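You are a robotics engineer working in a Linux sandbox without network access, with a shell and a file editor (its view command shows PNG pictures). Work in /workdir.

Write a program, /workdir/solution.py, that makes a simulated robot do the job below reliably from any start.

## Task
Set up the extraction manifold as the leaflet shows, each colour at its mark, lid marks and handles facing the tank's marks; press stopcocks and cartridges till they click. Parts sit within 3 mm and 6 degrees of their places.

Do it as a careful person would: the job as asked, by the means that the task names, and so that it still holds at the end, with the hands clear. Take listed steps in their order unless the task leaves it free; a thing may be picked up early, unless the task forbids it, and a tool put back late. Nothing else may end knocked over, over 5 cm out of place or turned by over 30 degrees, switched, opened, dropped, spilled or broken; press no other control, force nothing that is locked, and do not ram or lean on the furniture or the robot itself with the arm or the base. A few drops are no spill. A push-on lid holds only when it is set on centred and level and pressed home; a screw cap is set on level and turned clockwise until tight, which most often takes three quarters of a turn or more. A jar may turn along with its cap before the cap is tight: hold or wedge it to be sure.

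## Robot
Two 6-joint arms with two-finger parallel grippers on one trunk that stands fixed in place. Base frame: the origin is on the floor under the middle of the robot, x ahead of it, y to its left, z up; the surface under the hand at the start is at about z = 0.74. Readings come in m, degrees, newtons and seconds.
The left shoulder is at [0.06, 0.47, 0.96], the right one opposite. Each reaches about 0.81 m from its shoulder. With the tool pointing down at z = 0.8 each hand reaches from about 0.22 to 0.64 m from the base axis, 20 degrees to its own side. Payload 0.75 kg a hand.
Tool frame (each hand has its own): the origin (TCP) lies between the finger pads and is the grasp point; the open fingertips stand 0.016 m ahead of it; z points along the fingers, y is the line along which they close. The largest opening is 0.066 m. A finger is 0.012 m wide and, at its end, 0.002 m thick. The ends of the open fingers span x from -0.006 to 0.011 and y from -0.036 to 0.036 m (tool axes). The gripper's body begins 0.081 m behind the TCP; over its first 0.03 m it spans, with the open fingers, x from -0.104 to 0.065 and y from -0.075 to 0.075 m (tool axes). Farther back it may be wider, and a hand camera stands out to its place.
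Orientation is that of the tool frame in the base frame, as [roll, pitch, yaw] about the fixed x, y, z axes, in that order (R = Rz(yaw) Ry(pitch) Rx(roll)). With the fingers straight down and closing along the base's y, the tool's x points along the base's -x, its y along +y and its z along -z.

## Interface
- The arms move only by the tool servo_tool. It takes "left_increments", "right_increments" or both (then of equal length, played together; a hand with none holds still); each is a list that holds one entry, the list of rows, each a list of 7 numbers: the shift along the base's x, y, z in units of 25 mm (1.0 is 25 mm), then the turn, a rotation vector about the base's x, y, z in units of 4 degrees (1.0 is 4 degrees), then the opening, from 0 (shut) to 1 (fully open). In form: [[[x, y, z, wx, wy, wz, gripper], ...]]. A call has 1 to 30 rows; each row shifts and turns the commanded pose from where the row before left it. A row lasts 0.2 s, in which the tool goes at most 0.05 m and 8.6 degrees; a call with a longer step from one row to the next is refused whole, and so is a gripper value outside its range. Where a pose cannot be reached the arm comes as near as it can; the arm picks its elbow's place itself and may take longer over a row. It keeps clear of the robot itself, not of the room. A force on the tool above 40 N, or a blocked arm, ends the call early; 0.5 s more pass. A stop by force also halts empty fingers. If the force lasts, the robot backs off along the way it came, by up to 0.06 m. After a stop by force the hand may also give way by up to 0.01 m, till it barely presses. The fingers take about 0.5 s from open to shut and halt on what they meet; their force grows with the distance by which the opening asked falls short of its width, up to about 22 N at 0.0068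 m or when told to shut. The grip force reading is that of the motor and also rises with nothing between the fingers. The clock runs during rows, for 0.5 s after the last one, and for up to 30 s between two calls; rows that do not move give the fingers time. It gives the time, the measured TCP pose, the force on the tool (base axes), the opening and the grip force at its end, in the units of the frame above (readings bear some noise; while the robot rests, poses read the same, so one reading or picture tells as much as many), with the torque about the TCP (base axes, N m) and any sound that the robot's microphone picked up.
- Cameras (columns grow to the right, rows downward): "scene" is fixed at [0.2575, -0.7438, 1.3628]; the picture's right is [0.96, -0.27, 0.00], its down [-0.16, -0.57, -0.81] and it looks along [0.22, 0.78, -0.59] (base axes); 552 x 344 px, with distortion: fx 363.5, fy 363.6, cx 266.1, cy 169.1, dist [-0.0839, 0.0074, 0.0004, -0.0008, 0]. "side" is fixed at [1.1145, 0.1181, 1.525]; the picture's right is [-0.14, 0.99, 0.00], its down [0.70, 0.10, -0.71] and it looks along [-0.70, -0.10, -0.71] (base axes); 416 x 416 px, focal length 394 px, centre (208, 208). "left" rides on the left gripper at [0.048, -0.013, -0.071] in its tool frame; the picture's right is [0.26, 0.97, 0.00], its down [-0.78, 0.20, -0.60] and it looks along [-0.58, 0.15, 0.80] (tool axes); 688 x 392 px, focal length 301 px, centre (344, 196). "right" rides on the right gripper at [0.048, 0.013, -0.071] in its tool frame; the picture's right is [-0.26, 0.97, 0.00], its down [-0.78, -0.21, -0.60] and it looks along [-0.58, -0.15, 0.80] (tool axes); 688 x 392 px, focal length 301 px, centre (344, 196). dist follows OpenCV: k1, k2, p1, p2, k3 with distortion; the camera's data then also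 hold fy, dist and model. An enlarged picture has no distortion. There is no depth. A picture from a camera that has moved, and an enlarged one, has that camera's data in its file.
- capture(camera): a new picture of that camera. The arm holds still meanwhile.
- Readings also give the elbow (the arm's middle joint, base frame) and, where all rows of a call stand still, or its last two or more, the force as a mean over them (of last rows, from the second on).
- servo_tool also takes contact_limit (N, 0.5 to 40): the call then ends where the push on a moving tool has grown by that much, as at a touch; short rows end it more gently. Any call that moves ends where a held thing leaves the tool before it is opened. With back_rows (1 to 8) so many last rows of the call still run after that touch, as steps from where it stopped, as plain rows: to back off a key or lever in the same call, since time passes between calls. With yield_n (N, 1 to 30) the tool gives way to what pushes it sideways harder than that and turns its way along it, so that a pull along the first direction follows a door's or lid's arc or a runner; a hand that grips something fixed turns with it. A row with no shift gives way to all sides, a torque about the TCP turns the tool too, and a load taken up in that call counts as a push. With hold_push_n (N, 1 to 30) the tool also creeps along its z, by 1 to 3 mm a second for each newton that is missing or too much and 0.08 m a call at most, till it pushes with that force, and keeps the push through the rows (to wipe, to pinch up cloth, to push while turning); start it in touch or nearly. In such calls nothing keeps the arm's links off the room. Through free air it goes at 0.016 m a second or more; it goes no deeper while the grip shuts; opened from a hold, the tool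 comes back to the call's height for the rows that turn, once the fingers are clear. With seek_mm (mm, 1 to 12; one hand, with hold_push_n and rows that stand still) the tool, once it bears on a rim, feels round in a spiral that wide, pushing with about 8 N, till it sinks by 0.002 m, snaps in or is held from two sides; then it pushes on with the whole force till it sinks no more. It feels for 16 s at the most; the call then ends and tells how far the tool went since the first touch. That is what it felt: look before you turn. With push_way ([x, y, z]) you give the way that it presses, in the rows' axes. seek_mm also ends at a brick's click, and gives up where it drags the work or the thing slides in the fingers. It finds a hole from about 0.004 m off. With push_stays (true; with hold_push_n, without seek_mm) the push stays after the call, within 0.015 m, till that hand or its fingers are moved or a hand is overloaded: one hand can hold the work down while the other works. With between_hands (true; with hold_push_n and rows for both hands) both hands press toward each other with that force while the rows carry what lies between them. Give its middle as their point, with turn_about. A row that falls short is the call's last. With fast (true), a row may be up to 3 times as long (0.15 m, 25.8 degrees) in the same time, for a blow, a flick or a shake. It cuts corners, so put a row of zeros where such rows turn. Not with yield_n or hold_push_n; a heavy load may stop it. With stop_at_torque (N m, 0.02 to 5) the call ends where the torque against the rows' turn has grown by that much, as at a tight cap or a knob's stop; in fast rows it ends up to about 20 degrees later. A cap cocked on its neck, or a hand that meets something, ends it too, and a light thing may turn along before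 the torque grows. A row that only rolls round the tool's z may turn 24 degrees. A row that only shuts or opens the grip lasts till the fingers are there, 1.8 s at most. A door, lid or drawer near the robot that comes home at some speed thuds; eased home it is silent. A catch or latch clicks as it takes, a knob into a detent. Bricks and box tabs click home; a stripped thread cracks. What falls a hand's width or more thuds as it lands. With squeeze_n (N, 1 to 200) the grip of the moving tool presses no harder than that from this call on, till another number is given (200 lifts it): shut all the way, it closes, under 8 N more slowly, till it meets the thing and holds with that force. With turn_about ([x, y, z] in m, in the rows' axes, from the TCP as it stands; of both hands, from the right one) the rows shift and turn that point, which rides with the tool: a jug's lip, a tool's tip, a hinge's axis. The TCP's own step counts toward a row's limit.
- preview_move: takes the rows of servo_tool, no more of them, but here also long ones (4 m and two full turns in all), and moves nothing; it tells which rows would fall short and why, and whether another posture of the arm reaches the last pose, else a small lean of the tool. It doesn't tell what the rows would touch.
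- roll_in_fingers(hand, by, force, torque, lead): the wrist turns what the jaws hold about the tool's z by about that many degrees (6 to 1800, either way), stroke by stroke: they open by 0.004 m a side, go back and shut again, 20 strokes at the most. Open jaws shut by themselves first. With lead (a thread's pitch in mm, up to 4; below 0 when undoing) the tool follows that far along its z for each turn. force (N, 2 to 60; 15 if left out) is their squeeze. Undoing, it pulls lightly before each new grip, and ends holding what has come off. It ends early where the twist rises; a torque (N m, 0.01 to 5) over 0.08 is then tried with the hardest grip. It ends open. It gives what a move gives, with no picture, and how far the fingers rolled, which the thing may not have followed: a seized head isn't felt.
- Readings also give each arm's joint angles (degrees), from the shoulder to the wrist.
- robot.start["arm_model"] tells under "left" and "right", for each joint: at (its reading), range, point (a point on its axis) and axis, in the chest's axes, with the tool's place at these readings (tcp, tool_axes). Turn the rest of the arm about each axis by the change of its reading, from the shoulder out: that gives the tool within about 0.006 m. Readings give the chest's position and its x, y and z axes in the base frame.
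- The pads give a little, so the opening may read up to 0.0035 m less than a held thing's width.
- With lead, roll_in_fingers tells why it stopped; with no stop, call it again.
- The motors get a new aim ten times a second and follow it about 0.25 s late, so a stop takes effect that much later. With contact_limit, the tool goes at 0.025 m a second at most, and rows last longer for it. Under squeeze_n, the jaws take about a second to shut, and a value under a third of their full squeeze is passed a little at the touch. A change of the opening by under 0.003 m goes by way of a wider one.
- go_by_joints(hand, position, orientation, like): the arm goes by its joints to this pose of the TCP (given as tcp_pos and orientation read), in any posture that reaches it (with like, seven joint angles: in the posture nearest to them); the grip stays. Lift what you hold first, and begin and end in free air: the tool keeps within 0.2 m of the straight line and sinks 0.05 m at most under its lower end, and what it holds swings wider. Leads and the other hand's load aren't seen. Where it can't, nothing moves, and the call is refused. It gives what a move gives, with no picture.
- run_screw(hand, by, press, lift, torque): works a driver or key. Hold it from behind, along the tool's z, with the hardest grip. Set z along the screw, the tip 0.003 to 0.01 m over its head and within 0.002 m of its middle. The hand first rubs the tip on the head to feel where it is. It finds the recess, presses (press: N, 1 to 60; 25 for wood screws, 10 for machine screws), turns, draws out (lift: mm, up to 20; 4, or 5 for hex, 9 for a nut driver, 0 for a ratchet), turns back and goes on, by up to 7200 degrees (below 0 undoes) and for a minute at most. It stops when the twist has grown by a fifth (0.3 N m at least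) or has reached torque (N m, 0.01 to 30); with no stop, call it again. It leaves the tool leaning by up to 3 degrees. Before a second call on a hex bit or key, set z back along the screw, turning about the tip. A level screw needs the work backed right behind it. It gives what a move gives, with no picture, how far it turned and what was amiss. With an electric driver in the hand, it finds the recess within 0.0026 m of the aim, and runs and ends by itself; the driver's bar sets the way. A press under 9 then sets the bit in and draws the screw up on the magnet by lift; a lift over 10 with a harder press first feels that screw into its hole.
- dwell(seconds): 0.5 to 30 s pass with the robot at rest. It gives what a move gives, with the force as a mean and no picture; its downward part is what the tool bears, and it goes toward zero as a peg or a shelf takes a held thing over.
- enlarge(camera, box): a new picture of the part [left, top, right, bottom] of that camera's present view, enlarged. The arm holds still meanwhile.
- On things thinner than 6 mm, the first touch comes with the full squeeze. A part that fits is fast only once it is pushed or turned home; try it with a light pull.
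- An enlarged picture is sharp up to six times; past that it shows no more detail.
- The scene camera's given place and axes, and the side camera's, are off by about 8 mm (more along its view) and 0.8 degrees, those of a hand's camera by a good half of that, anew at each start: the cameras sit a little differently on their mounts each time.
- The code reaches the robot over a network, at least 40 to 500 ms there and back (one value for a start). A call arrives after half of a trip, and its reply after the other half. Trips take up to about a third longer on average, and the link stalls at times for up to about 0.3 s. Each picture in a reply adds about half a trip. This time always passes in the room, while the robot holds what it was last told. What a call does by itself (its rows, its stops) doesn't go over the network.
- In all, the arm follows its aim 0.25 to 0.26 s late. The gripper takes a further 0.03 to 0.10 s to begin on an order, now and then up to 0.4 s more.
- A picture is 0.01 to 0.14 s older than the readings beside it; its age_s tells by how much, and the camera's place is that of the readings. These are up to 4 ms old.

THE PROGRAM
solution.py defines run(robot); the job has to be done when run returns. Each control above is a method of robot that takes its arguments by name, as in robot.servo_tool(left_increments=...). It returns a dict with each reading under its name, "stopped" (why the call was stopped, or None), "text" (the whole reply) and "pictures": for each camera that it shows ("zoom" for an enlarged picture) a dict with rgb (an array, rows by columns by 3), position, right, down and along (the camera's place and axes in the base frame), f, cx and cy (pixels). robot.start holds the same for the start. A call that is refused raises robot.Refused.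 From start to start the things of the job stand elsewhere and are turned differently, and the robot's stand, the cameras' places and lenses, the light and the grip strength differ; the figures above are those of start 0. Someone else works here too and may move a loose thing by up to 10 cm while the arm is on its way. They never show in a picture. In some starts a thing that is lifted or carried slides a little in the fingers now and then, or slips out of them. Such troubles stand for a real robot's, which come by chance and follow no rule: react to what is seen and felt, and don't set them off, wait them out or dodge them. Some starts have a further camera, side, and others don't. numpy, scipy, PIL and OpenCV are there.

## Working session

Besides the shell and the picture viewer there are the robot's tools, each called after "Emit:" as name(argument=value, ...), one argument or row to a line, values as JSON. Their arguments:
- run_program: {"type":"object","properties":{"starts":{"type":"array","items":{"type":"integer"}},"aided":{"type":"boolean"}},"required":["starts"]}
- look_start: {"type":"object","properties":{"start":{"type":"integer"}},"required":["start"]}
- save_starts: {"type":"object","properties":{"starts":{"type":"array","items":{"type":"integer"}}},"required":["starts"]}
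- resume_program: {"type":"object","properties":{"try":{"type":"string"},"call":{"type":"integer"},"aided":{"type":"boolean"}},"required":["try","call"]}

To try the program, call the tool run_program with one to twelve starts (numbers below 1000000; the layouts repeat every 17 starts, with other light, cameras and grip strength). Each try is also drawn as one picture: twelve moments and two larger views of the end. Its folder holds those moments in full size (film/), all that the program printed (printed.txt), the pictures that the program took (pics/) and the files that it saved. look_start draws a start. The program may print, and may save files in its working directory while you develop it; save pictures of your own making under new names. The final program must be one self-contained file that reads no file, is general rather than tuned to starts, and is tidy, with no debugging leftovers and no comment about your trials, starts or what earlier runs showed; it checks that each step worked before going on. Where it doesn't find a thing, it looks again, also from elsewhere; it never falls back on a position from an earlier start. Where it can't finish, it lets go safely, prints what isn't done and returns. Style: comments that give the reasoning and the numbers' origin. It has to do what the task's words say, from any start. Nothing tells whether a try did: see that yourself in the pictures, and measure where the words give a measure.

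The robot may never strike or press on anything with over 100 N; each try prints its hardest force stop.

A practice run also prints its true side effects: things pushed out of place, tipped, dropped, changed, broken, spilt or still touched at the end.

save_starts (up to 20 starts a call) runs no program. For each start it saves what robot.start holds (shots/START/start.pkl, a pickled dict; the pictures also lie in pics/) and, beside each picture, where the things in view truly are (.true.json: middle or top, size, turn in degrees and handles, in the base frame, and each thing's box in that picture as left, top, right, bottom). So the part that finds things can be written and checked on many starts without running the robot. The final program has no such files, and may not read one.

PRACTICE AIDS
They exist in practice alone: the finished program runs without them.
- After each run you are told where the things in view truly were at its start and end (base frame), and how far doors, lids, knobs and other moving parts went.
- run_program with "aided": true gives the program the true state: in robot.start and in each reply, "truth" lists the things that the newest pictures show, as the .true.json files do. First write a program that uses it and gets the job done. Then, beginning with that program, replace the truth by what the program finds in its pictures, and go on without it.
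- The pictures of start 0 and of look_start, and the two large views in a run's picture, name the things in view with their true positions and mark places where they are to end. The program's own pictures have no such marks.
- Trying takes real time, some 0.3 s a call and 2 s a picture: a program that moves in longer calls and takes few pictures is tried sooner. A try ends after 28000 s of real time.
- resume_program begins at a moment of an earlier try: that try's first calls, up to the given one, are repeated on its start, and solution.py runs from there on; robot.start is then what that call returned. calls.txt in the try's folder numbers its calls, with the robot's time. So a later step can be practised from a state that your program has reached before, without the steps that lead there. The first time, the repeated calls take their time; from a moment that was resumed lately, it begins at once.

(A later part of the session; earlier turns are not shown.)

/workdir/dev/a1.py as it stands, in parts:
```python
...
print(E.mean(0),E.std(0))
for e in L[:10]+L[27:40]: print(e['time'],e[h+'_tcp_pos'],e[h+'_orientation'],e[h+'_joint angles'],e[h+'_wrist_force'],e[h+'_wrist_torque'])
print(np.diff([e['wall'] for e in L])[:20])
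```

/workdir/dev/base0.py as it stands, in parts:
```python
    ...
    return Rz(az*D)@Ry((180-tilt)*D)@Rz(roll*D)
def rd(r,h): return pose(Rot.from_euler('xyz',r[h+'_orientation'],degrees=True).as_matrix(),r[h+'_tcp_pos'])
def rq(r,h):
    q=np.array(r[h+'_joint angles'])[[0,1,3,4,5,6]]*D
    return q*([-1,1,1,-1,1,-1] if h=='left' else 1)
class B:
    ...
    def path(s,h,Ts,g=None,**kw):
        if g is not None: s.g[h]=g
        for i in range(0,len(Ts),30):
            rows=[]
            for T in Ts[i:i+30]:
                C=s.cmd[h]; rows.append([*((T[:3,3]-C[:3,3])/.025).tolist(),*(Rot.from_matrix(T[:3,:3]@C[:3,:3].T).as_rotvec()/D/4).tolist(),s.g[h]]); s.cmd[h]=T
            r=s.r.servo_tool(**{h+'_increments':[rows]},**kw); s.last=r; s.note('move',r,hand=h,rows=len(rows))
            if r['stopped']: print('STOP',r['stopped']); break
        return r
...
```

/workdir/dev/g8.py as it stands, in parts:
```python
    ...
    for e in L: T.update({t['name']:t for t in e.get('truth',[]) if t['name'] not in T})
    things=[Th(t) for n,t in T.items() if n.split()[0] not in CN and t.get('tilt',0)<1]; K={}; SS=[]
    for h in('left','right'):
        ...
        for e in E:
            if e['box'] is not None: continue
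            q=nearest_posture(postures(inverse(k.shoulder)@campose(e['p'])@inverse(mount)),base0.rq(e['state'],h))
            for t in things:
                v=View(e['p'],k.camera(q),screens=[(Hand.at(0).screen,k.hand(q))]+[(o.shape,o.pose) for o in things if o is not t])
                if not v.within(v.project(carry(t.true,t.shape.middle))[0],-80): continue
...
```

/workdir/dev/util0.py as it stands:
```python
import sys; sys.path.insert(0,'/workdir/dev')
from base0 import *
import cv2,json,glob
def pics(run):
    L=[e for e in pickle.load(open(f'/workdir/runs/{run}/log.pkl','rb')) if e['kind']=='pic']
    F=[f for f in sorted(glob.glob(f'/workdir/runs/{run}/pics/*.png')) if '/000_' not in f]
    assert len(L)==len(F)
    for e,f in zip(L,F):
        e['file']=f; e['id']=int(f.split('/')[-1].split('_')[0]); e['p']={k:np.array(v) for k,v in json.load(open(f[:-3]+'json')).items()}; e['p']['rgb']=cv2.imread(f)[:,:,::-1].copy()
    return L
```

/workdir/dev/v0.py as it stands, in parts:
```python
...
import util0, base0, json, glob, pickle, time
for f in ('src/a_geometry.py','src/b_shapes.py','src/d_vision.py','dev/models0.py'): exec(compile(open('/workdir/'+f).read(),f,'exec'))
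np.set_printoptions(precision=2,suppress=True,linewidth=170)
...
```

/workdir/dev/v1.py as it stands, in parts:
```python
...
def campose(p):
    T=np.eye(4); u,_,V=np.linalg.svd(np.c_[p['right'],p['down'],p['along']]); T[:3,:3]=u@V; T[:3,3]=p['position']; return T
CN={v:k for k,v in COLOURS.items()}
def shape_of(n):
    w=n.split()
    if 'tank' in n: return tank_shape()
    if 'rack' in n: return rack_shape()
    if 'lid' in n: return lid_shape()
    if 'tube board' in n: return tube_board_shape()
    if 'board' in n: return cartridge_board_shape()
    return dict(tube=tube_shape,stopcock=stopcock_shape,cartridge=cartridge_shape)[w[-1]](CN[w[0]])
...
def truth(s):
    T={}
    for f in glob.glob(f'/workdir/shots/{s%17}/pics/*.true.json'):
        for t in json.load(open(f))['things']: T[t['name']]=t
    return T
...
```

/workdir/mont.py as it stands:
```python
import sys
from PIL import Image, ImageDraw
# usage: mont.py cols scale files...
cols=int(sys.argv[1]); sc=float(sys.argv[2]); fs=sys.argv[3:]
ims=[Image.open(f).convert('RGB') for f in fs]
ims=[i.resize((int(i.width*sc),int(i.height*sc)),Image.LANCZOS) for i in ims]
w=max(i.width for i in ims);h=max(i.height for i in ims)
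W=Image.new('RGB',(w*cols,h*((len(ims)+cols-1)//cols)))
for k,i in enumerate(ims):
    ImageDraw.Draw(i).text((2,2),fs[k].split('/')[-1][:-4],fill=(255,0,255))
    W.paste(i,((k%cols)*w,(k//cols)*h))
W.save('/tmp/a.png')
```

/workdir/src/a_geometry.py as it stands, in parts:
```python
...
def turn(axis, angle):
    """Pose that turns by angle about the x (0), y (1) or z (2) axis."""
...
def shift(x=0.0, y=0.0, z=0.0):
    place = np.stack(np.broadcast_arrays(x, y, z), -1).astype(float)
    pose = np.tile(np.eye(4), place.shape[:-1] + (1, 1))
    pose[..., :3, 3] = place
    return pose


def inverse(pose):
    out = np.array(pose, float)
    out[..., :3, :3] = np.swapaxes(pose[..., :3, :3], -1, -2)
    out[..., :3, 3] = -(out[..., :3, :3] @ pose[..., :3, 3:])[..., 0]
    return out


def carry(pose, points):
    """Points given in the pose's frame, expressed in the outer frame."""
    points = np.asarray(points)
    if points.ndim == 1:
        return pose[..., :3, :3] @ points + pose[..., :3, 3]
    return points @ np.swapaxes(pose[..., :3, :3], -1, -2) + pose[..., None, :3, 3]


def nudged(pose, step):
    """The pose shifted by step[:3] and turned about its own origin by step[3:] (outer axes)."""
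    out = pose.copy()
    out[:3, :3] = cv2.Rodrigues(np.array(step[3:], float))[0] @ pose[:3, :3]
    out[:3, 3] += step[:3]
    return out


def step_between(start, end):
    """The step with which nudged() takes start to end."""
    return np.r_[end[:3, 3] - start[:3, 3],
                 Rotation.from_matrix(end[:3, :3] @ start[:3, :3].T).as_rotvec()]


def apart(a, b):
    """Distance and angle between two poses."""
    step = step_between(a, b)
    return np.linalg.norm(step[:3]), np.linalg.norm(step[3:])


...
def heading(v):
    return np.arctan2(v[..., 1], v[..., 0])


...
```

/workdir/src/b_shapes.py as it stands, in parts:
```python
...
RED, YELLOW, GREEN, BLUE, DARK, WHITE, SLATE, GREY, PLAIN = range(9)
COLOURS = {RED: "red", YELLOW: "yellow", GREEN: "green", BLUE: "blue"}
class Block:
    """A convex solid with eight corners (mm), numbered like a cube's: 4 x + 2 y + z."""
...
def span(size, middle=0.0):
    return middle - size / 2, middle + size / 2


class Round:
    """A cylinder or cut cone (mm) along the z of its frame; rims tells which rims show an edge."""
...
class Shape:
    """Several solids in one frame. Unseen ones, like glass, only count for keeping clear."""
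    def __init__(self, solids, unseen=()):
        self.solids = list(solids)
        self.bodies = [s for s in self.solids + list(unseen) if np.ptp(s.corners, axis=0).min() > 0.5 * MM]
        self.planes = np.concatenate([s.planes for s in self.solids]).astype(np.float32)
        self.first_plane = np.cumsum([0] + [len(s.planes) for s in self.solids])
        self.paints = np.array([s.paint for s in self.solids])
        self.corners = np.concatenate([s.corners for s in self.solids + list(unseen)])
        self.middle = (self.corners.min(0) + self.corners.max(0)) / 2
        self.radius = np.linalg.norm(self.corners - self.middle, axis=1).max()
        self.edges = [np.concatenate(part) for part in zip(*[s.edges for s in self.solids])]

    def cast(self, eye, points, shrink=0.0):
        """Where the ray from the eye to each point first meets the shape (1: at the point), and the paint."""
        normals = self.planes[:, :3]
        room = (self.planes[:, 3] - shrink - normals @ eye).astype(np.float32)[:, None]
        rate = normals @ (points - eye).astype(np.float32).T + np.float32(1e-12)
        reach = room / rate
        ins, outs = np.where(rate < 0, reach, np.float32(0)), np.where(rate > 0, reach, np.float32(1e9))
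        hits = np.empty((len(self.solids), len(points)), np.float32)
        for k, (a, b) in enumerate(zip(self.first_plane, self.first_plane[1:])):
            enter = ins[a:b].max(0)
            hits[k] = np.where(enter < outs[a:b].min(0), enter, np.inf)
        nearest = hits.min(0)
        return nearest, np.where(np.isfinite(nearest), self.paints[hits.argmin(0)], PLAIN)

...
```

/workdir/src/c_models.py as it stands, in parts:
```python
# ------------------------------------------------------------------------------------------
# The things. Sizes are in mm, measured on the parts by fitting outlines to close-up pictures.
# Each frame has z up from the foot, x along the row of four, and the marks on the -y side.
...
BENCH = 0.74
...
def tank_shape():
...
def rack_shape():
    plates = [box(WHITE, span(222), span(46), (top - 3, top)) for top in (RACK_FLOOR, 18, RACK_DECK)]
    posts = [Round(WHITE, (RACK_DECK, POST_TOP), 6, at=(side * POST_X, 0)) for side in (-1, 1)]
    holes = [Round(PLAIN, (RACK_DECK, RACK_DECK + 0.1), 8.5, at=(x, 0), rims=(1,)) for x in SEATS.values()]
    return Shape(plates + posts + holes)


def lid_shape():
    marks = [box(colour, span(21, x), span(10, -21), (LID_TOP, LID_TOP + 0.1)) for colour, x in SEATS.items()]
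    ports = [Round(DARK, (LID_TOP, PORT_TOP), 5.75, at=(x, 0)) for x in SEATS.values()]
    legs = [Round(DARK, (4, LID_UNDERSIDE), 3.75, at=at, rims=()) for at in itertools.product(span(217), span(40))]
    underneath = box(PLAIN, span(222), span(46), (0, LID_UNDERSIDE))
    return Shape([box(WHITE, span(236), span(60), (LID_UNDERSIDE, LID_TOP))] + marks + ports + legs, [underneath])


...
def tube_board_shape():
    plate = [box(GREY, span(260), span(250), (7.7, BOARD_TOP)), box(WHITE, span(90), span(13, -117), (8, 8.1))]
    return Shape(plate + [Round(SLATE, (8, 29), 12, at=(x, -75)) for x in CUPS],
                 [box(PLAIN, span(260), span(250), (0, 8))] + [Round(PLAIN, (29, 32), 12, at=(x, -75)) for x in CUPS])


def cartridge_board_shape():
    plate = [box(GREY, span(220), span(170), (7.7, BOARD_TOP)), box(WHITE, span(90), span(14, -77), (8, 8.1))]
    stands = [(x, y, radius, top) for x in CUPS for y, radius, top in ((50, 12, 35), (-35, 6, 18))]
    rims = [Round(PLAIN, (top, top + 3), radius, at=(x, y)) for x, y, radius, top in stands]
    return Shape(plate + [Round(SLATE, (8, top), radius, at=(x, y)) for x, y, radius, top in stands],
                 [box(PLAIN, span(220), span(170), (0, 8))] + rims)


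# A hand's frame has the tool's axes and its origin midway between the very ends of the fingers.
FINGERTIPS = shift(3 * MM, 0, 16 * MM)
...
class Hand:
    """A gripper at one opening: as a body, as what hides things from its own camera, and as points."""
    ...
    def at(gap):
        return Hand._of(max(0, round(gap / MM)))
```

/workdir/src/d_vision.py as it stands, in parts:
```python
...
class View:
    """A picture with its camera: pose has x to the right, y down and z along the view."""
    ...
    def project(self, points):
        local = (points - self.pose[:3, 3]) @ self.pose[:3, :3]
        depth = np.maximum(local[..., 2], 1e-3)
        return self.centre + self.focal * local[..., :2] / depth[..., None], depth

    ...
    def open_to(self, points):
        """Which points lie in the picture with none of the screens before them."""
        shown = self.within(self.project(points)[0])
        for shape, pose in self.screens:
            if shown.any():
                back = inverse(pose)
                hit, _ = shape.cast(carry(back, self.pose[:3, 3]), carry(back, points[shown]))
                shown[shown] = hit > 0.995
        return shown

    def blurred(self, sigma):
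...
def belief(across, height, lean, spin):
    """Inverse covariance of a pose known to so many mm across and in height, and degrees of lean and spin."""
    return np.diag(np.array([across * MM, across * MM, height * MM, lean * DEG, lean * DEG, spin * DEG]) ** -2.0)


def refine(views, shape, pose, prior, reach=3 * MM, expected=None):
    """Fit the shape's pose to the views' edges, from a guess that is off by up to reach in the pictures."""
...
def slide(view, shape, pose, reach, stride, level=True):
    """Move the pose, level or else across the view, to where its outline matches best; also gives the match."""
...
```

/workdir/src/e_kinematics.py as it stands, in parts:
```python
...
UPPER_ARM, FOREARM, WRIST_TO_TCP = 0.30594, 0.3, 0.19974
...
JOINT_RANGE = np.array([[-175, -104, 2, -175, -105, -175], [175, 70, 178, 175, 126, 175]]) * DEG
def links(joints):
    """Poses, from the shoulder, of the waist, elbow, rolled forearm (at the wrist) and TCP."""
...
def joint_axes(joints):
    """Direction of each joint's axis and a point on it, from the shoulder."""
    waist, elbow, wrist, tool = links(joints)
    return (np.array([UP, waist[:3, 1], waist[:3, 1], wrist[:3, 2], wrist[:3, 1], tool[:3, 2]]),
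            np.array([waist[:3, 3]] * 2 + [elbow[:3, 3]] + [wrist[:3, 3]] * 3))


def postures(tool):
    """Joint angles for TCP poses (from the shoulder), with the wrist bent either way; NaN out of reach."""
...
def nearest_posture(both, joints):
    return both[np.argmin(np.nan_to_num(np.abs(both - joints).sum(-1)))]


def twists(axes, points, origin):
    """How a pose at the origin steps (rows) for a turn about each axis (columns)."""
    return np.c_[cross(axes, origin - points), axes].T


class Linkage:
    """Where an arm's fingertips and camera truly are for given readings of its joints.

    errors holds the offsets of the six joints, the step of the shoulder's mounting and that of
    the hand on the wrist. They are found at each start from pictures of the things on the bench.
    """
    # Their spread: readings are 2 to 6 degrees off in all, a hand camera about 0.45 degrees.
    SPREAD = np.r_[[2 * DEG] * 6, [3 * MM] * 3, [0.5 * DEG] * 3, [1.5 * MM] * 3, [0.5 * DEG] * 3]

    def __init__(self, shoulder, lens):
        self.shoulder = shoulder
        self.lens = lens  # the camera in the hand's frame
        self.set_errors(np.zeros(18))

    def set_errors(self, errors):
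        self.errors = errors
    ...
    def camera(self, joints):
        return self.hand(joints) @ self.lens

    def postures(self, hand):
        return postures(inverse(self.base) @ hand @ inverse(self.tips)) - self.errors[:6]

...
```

```bash
cd /workdir; python3 - <<'E'
import re
s=open('src/c_models.py').read()
s=s.replace('''# A hand's frame has''','''def leaflet_shape():
    """A folded card that stands like a tent."""
    return Shape([Block(WHITE, [(x, side * half, z) for x in span(420) for side in (-1, 1)
                                for half, z in ((96, 0), (1, 265))])])


# A hand's frame has''')
open('src/c_models.py','w').write(s)
s=open('dev/v1.py').read()
s=s.replace("    if 'tank' in n: return tank_shape()","    if 'tank' in n: return tank_shape()\n    if 'leaflet' in n: return leaflet_shape()")
s=re.sub(r"def truth\(s\):.*?return T\n","def truth(s): return pickle.load(open('/workdir/dev/truth.pkl','rb'))[s%17]\n",s,flags=re.S)
open('dev/v1.py','w').write(s)
s=open('dev/g8.py').read()
s=s.replace("and t.get('tilt',0)<1]","and t.get('tilt',0)<1 and 'leaflet' not in n]").replace("K={}; SS=[]","K={}; SS=[]; ALL=[]").replace("            if e['box'] is not None: continue\n","").replace("            for t in things:\n","            ALL.append((h,q,e['file'],e['box'],e['state'][h+'_gripper_width']))\n            if e['box'] is not None: continue\n            for t in things:\n")
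s+="""    pickle.dump(dict(K={h:(k.lens,k.errors) for h,k in K.items()},ALL=ALL),open(f'/workdir/dev/cal{s}.pkl','wb'))
"""
open('dev/g8.py','w').write(s)
E
cd dev; time python3 g8.py
```

```text
10 [7, 5] chi 2.0 mani[ 4.5 -2.6  0.2  0.2] tube[0. 0. 0. 0.] mani[ 4.  -2.  -1.2  0.1] tube[ 5.8 -3.3 -0.1 -0.1] cart[ 2.5 -2.6 -0.1 -0.1] [-0.75 -0.26 -0.21  1.37  0.01  3.81]
11 [13, 5] chi 2.8 mani[-2.8  4.   0.2  0.2] tube[-4.3  3.7 -0.1  0.5] mani[-4.   5.2 -1.   0.4] cart[ 0.5  4.7 -0.2  0.6] tube[-5.3  3.1 -0.1  0.3] [ 0.   -0.21 -0.21  1.43 -0.23  1.11]
12 [11, 3] chi 2.8 mani[ 5.   0.6  0.2 -0.2] tube[ 5.9  1.2 -1.9 -0.4] mani[ 5.5  1.1 -2.4 -0. ] cart[ 4.8  1.4 -0.1  0. ] tube[ 5.7  0.5 -0.  -0.1] [-0.9   0.4   0.27  2.55 -1.7   4.4 ]
13 [12, 4] chi 1.3 mani[ 2.  -1.   0.3 -0.9] tube[ 5.6  0.6 -1.8 -0.1] mani[ 4.7 -0.2 -1.8 -0.3] cart[-0.8 -0.4 -0.1 -0.4] tube[ 4.2 -0.8 -0.2 -0.5] [-1.41 -0.04 -0.08  3.93  0.48  2.54]
15 [9, 8] chi 1.4 mani[-2.4  1.2  0.2 -0.2] tube[-3.5  2.1 -1.2  0.7] mani[-3.3  2.6 -1.9  0.3] cart[-2.3  0.9 -0.1  0.7] tube[-3.   1.3 -0.2  0.3] [-0.03  0.02  0.31  0.9  -0.33 -4.22]
16 [11, 2] chi 1.1 mani[-1.9 -7.4  0.1 -1.8] tube[  6.4 -10.   -0.8  -1.6] mani[  5.7 -12.   -0.8  -1.4] cart[-9.9 -9.2 -0.1 -1.3] tube[ 6.4 -9.9 -0.1 -1.4] [ 0.78 -0.13  0.54 -3.9   1.14 -0.17]
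2 [7, 8] chi 2.7 mani[ 5.8 -4.4  0.1 -0.3] mani[ 7.6 -4.5 -2.9 -0.3] cart[ 2.3 -3.7 -0.1  0.1] tube[ 7.4 -5.5 -0.  -0.4] [ 0.57  0.41 -0.27 -3.11 -0.69  2.59]
3 [10, 9] chi 3.3 mani[ 4.4 -7.6  0.2 -0.7] mani[ 9.6 -7.9 -1.9 -1. ] cart[-0.5 -6.  -0.1 -0.9] tube[ 8.6 -7.1 -0.  -0.9] [-1.55  0.15 -0.44  2.78  0.66 -0.3 ]
4 [5, 5] chi 1.4 mani[ 6.6 -3.   0.  -0.4] mani[ 8.6 -0.8 -2.5  0. ] cart[ 4.9 -2.7 -0.  -0.2] tube[0. 0. 0. 0.] [ 0.38  0.21 -0.33 -2.03 -0.74  1.87]
5 [4, 5] chi 1.6 mani[-0.1 -0.9  0.  -1. ] tube[0. 0. 0. 0.] mani[0. 0. 0. 0.] cart[-5.2 -0.5 -0.  -0.8] tube[0. 0. 0. 0.] [-0.69  0.21 -0.7   0.96  2.57  0.93]
7 [9, 7] chi 1.4 mani[-3.   0.9  0.1  0.8] tube[-5.1  2.   0.2  0.9] mani[-4.6  3.4 -0.7  0.3] cart[-2.   2.2 -0.   0.6] tube[-4.7  2.  -0.1  0.3] [-0.02 -0.23 -0.5   0.67  1.3   1.72]
8 [11, 9] chi 1.4 mani[ 0.  -0.8  0.3 -0.2] tube[ 0.1 -0.3 -1.   0.1] mani[ 0.2 -0.5 -1.  -0. ] cart[-0.6 -0.6 -0.2 -0. ] tube[-0.2 -1.2 -0.1 -0.1] [ 0.27  0.36  0.34 -1.54  0.01  1.19]
real	0m41.844s
user	0m41.712s
sys	0m2.091s
```

```bash
cd /workdir; python3 - <<'E'
s=open('src/e_kinematics.py').read()
s=s.replace('''    # Their spread: readings are 2 to 6 degrees off in all, a hand camera about 0.45 degrees.
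    SPREAD = np.r_[[2 * DEG] * 6, [3 * MM] * 3, [0.5 * DEG] * 3, [1.5 * MM] * 3, [0.5 * DEG] * 3]''','''    # Their spread: readings are 2 to 6 degrees off in all, mostly in the wrist; a hand camera 0.5.
    SPREAD = np.r_[np.array([1, 0.6, 0.6, 2.5, 2, 2.5]) * DEG, np.repeat([2 * MM, 0.4 * DEG, 1.5 * MM, 0.5 * DEG], 3)]''')
open('src/e_kinematics.py','w').write(s)
s=open('src/b_shapes.py').read()
s=s.replace('''        self.radius = np.linalg''','''        self.half = np.ptp(self.corners, axis=0) / 2
        self.radius = np.linalg''')
s=s.rstrip()+'''

    def distances(self, points, far):
        """How far outside the shape each point lies (on the low side near corners), up to far."""
        out = np.full(len(points), far, np.float32)
        near = np.flatnonzero((np.abs(points - self.middle) < self.half + far).all(1))
        if len(near):
            close = points[near].T
            for body in self.bodies:
                out[near] = np.minimum(out[near], (body.planes[:, :3] @ close - body.planes[:, 3:]).max(0))
        return out


'''
open('src/b_shapes.py','w').write(s)
E
cat > src/f_arm.py <<'E'
# ------------------------------------------------------------------------------------------
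# Driving an arm.
# ------------------------------------------------------------------------------------------

class Trouble(Exception):
    """A step did not go as meant; the caller looks again and tries anew."""


WIDE_OPEN = 66 * MM
# How far each joint comes to rest short of its aim, from friction: half the lost motion on reversing.
FRICTION_LAG = np.array([0.3, 0.72, 0.45, 0.18, 0.18, 0.25]) * DEG
# Joint steps below these move the fingertips by under 0.4 mm and are not worth breaking the friction.
LEAST_STEP = np.array([0.04, 0.04, 0.06, 0.12, 0.1, 0.15]) * DEG
FASTEST_JOINT = 9 * DEG  # per row, so that the soft joints keep near the planned path


def camera_in(picture):
    pose = shift(*picture["position"])
    pose[:3, :3] = Rotation.from_matrix(np.c_[picture["right"], picture["down"], picture["along"]]).as_matrix()
    return pose


class Arm:
    """One arm with its gripper and camera. Poses given to it and by it are true ones, of the hand's frame."""

    def __init__(self, robot, side):
        self.robot, self.side = robot, side
        self.mirror = 1 if side == "right" else -1
        self.wide = robot.start["pictures"].get(side) or robot.capture(camera=side)["pictures"][side]
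        self.mount = inverse(self.tcp_in(robot.start)) @ camera_in(self.wide)
        self.linkage = Linkage(shift(0.06, -0.47 * self.mirror, 0.96), inverse(FINGERTIPS) @ self.mount)
        self.gains = np.ones(3)  # that take the colour cast out of its pictures
        self.load = self.in_hand = None
        self.sounds = ""
        self.read(robot.start)
        self.opening = self.gap
        # servo_tool only takes steps. This is where they are thought to have left the motors' aim,
        # less the arm's sag; every move corrects it.
        self.aim = self.tcp(self.joints)

    def tcp_in(self, reply):
        pose = shift(*reply[self.side + "_tcp_pos"])
        pose[:3, :3] = Rotation.from_euler("xyz", reply[self.side + "_orientation"], degrees=True).as_matrix()
        return pose

    def tcp(self, joints):
        return self.linkage.shoulder @ links(joints)[3]

    def tcp_rates(self, joints):
        return twists(*joint_axes(joints), links(joints)[3][:3, 3])

    def joints_near(self, joints, tcp):
        """The joints that give a TCP pose close to theirs; damped, as a straight wrist leaves two rolls open."""
        weights = np.repeat([1, 0.1], 3)
        for _ in range(2):
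            rates = self.tcp_rates(joints) * weights[:, None]
            miss = step_between(self.tcp(joints), tcp) * weights
            joints = joints + np.linalg.solve(rates.T @ rates + 2e-4 * np.eye(6), rates.T @ miss)
        return joints

    def read(self, reply):
        joints = np.array(reply[self.side + "_joint angles"])[[0, 1, 3, 4, 5, 6]] * DEG
        joints[[0, 3, 5]] *= self.mirror
        self.take_joints(self.joints_near(joints, self.tcp_in(reply)))  # the pose is read more finely
        self.gap = reply[self.side + "_gripper_width"]
        self.force = np.array(reply.get(self.side + "_mean force", reply[self.side + "_wrist_force"]))

    def take_joints(self, joints):
        self.joints = joints
        if self.load:
            self.load.pose = self.hand @ self.in_hand

    @property
    def hand(self):
        return self.linkage.hand(self.joints)

    def joints_for(self, hand, near=None):
        joints = nearest_posture(self.linkage.postures(hand), self.joints if near is None else near)
        if not ((joints > JOINT_RANGE[0]) & (joints < JOINT_RANGE[1])).all():
            raise Trouble(f"the {self.side} arm does not reach")
        return joints

    def send(self, aims, **options):
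        """Take the motors' aim through these TCP poses, a row each where the rows' limits allow."""
        rows = []
        for aim in aims:
            step = step_between(self.aim, aim) / np.repeat([25 * MM, 4 * DEG], 3)
            count = int(max(np.linalg.norm(step[:3]), np.linalg.norm(step[3:])) / 1.95) + 1
            rows += [(step / count).tolist() + [float(np.clip(self.opening / WIDE_OPEN, 0, 1))]] * count
            self.aim = aim
        for batch in np.array_split(rows, (len(rows) + 29) // 30):
            reply = self.robot.servo_tool(**{self.side + "_increments": [batch.tolist()]}, **options)
            self.read(reply)
            self.sounds += reply["text"]
            if reply["stopped"]:
                self.aim = self.tcp(self.joints)
                raise Trouble(f"the {self.side} arm was stopped: {reply['stopped']}")

    def follow(self, path, free=True):
        """Go through the joint angles, a row each. Moving joints are aimed ahead by their friction lag.

        A last row takes that lead off again, or the joints would creep on. In free air, what they
        then miss tells how far off the aim was thought to be.
        """
        path = np.vstack([self.joints, path])
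        moving = np.ptp(path, axis=0) > LEAST_STEP
        leads = FRICTION_LAG * np.sign(np.diff(path, axis=0)) * moving
        self.send(self.tcp(np.vstack([path[1:] + leads, [path[-1] + leads[-1]] * 2, path[-1]])))
        if free:
            miss = self.joints_near(path[-1], self.tcp(self.joints)) - path[-1]
            stirred = moving | (np.abs(self.joints - path[0]) > 2 * LEAST_STEP)
            # Each landing also scatters by about 0.8 mm, so a short move is only half believed.
            share = 0.85 if max(np.ptp(path, axis=0).max() / 20, np.abs(miss[:3]).max()) > 0.4 * DEG else 0.45
            self.aim = nudged(self.aim, share * self.tcp_rates(path[-1]) @ (miss * stirred))

    def joint_line(self, start, end, pace=1.0):
        """Rows straight through joint space: at full pace 30 mm or 6 degrees of the tool each, eased at the ends."""
        poses = self.tcp(np.linspace(start, end, 7))
        distance, angle = np.sum([apart(a, b) for a, b in zip(poses, poses[1:])], 0)
        count = int(max(distance / 0.03, angle / (6 * DEG), np.abs(end - start).max() / FASTEST_JOINT) / pace) + 2
        speeds = np.r_[0.5, np.ones(count - 2), 0.5]
        return start + (end - start) * (np.cumsum(speeds) / speeds.sum())[:, None]

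    def straight_path(self, hand, stride):
        start = self.hand
        step = step_between(start, hand)
        count = int(max(np.linalg.norm(step[:3]) / stride, np.linalg.norm(step[3:]) / (3 * DEG))) + 1
        path = [self.joints]
        for k in range(1, count + 1):
            joints = self.joints_for(nudged(start, step * k / count), path[-1])
            path += list(np.linspace(path[-1], joints, int(np.abs(joints - path[-1]).max() / FASTEST_JOINT) + 2)[1:])
        return np.array(path[1:])

    def glide(self, hand, stride=12 * MM, free=True):
        self.follow(self.straight_path(hand, stride), free)

    def settle(self, hand, tolerance=1 * MM, points=np.zeros((1, 3)), loose=None, tries=5):
        """Land again and again till the points (in the hand's frame) are in place; along loose they matter less."""
        for _ in range(tries):
            miss = carry(self.hand, points) - carry(hand, points)
            if loose is not None:
                miss -= 0.6 * np.outer(miss @ loose, loose)
            if np.linalg.norm(miss, axis=1).max() < tolerance:
                return
            self.glide(hand)

    def grip(self, opening):
        self.opening = opening
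        self.send([self.aim] * 3)

    def picture(self, box=None):
        """A picture from the hand's camera, whole or of a box in it; it also tells where the arm has crept."""
        if box is None:
            picture = self.robot.capture(camera=self.side)["pictures"][self.side]
        else:
            picture = self.robot.enlarge(camera=self.side, box=[float(v) for v in box])["pictures"]["zoom"]
        self.take_joints(self.joints_near(self.joints, camera_in(picture) @ inverse(self.mount)))
        return picture


E
cat > src/g_cell.py <<'E'
# ------------------------------------------------------------------------------------------
# The work cell: what is where, looking at it, and moving through it without touching anything.
# ------------------------------------------------------------------------------------------

ROOMY = 20 * MM  # more room than this is not told apart
FOUND = 0.5      # the merit from which a fit is believed


class Thing:
    def __init__(self, name, shape, flat=False):
        self.name, self.shape = name, shape
        self.flat = flat  # known to stand flat on the bench
        self.pose = None

    @property
    def middle(self):
        return carry(self.pose, self.shape.middle)

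    def resting(self):
        """Its pose if it stood level, and how sure that is: others may stand on a board or half on it."""
        level = shift(*self.pose[:2, 3], BENCH + (0 if self.flat else 4 * MM)) @ turn(2, heading(self.pose[:3, 0]))
        return level, belief(1e3, 0.3, 0.1, 1e3) if self.flat else belief(1e3, 6, 10, 1e3)


class Cell:
    def __init__(self, robot):
        self.arms = self.left, self.right = Arm(robot, "left"), Arm(robot, "right")
        self.tank = Thing("tank", tank_shape(), flat=True)
        self.rack, self.lid = Thing("rack", rack_shape()), Thing("lid", lid_shape())
        self.boards = [Thing("tube board", tube_board_shape(), flat=True),
                       Thing("cartridge board", cartridge_board_shape(), flat=True)]
        self.leaflet = Thing("leaflet", leaflet_shape(), flat=True)
        self.tubes, self.stopcocks, self.cartridges = [
            {colour: Thing(f"{word} {kind}", make(colour)) for colour, word in COLOURS.items()}
            for kind, make in (("tube", tube_shape), ("stopcock", stopcock_shape), ("cartridge", cartridge_shape))]
        self.large = [self.tank, self.lid, self.rack] + self.boards
        self.small = [*self.tubes.values(), *self.stopcocks.values(), *self.cartridges.values()]
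        self.random = np.random.default_rng(0)

    def other(self, arm):
        return self.left if arm is self.right else self.right

    def known(self, but=()):
        return [t for t in self.large + self.small + [self.leaflet] if t.pose is not None and t not in but]

    # ---- keeping clear ----

    def obstacles(self, but=(), arm=None):
        """(shape, pose) of all known things but some, and of an arm."""
        found = [(thing.shape, thing.pose) for thing in self.known(but)] + [(TRUNK, np.eye(4))]
        if arm:
            found += [(Hand.at(arm.gap).body, arm.hand), (FOREARM_SHAPE, arm.linkage.base @ links(arm.joints)[1])]
        return found

    @staticmethod
    def room(points, radii, obstacles, bench=True):
        """For each set of balls (sets by points by 3), the least distance to the obstacles and the bench."""
        flat = points.reshape(-1, 3)
        far = ROOMY + np.max(radii)
        distances = np.minimum(flat[:, 2] - BENCH if bench else far, np.full(len(flat), far))
        x, y, z = np.ascontiguousarray(flat.T)
        least, most = np.array([x.min(), y.min(), z.min()]), np.array([x.max(), y.max(), z.max()])
        for shape, pose in obstacles:
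            middle, half = carry(pose, shape.middle), np.abs(pose[:3, :3]) @ shape.half + far
            if (middle - half < most).all() and (middle + half > least).all():
                near = np.flatnonzero(np.abs(z - middle[2]) < half[2])
                near = near[(np.abs(x[near] - middle[0]) < half[0]) & (np.abs(y[near] - middle[1]) < half[1])]
                distances[near] = np.minimum(distances[near], shape.distances(carry(inverse(pose), flat[near]), far))
        return np.minimum((distances.reshape(points.shape[:-1]) - radii).min(-1), ROOMY)

    def room_along(self, arm, path):
        """The room that the arm and its load have at each of these joint angles."""
        obstacles = self.obstacles([arm.load], self.other(arm))
        hand, hands = Hand.at(max(arm.gap, arm.opening)), arm.linkage.hand(path)
        points, radii = hand.points[::2], hand.radii[::2]
        if arm.load:
            skin = carry(arm.in_hand, arm.load.shape.skin)
            points, radii = np.r_[points, skin], np.r_[radii, np.zeros(len(skin))]
        forearm = carry(arm.linkage.base @ links(path)[1], np.outer(np.linspace(0, FOREARM, 12), UP))
        return np.minimum(self.room(carry(hands, points), radii, obstacles), self.room(forearm, 40 * MM, obstacles))

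    def go(self, arm, goal):
        """Move to the joint angles: directly, by a raised way, or by a detour."""
        start = arm.joints
        ends = self.room_along(arm, np.array([start, goal]))

        def passable(corners):
            path = np.vstack([arm.joint_line(a, b, 0.5) for a, b in zip(corners, corners[1:])])
            rows = np.arange(len(path))
            # Where an end is tight, the room may grow gradually from there.
            needed = np.minimum(np.minimum(ends[0] + 2 * MM * rows, ends[1] + 2 * MM * rows[::-1]), ROOMY) - 4 * MM
            return all((self.room_along(arm, path[k::3]) > needed[k::3]).all() for k in range(min(3, len(path))))

        def ways():
            yield []
            raised = np.array([0, -1, 0, 0, 0.6, 0]) * DEG
            for a, b in sorted(itertools.product((0, 7, 15, 28), repeat=2), key=sum)[1:]:
                yield [start + a * raised] * (a > 0) + [goal + b * raised] * (b > 0)
            for k in range(80):
                spread = np.array([8, 10, 15, 15, 15, 15]) * DEG * (1 + k / 40)
                yield [end + 18 * raised + self.random.normal(0, spread) for end in (start, goal)]

        for vias in ways():
            corners = [start] + [np.clip(via, *JOINT_RANGE * 0.96) for via in vias] + [goal]
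            if passable(corners):
                arm.follow(np.vstack([arm.joint_line(a, b) for a, b in zip(corners, corners[1:])]))
                return
        raise Trouble(f"no free way for the {arm.side} arm")

    def park(self, arm):
        """Out to the arm's own side, high, fingers down."""
        goal = np.array([12 * arm.mirror, -25, 105, 0, 85, 0]) * DEG
        if np.abs(arm.joints - goal).max() > 5 * DEG:
            self.go(arm, goal)

    # ---- looking ----

    def view(self, arm, points=None, margin=0.0):
        """A picture enlarged to the points with a margin (m) round them, or else the whole picture."""
        box = None
        if points is not None:
            whole = View(arm.wide, arm.linkage.camera(arm.joints))
            pixels, depth = whole.project(points)
            border = (margin * whole.focal / depth)[:, None]
            low, high = np.clip([(pixels - border).min(0), (pixels + border).max(0)], 0, whole.size)
            size = whole.size * np.clip(((high - low) / whole.size).max(), 1 / 6, 1)  # sharp up to six times
            if size[0] < 0.9 * whole.size[0]:
                corner = np.clip((low + high - size) / 2, 0, whole.size - size - 0.01)
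                box = np.r_[corner, corner + size]
        return self.view_of(arm, arm.picture(box))

    def view_of(self, arm, picture):
        view = View(picture, arm.linkage.camera(arm.joints), arm.gains)
        other = self.other(arm)
        view.arm, view.joints = arm, arm.joints
        view.hands = view.screens = [(Hand.at(arm.gap).screen, arm.hand), (Hand.at(other.gap).body, other.hand)]
        return view

    def screen(self, view, thing):
        """Let all else that may stand before the thing hide it in the view."""
        view.screens = view.hands + [(t.shape, t.pose) for t in self.known([thing])]
        return view

    def track(self, view, thing, reach, prior):
        """Fit the thing near where it is thought to be, and take that pose if the fit is good."""
        self.screen(view, thing)
        guesses = [thing.pose]
        if reach > 3 * MM:
            guesses.append(slide(view, thing.shape, thing.pose, reach, max(1 * MM, reach / 25), level=False)[0])
        fit = max((refine([view], thing.shape, guess, prior, 3 * MM, thing.pose) for guess in guesses),
                  key=lambda f: f.merit)
        fit = refine([view], thing.shape, fit.pose, prior, 1.5 * MM, thing.pose)
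        if fit.merit > FOUND:
            thing.pose = fit.pose
        return fit


E
python3 - <<'E'
s=open('/workdir/src/c_models.py').read()
s=s.replace('''# A hand's frame has''','''TRUNK = Shape([box(DARK, (-200, 150), span(1150), (0, 1010))])
FOREARM_SHAPE = Shape([Round(DARK, (-30, 330), 40)])

# A hand's frame has''')
open('/workdir/src/c_models.py','w').write(s)
s=open('/workdir/src/b_shapes.py').read()
s=s.replace('''    def cast(self''','''    @functools.cached_property
    def skin(self):
        return np.concatenate([body.skin(np.clip(self.radius / 10, 4 * MM, 12 * MM)) for body in self.bodies])

    def cast(self''')
open('/workdir/src/b_shapes.py','w').write(s)
s=open('/workdir/src/d_vision.py').read()
old=s[s.index("        for shape, pose in self.screens:"):s.index("        return shown\n")]
s=s.replace(old,'''        eye = self.pose[:3, 3]
        if not self.screens or not shown.any():
            return shown
        middles = np.array([carry(pose, shape.middle) for shape, pose in self.screens]) - eye
        radii = np.array([shape.radius for shape, _ in self.screens])
        lengths = np.linalg.norm(points - eye, axis=1, keepdims=True)
        along = (points - eye) / lengths @ middles.T
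        crossing = (np.sum(middles ** 2, 1) - along ** 2 < radii ** 2) & (along - radii < lengths)
        for k in np.flatnonzero(crossing.any(0)):
            shape, pose = self.screens[k]
            rays, back = shown & crossing[:, k], inverse(pose)
            if rays.any():
                shown[rays] = shape.cast(carry(back, eye), carry(back, points[rays]))[0] > 0.995
''')
open('/workdir/src/d_vision.py','w').write(s)
E
rm -f /tmp/a.png; python3 mont.py 3 1 shots/3/pics/000_scene.png shots/6/pics/000_side.png shots/16/pics/000_side.png
```

```text
(no output)
```

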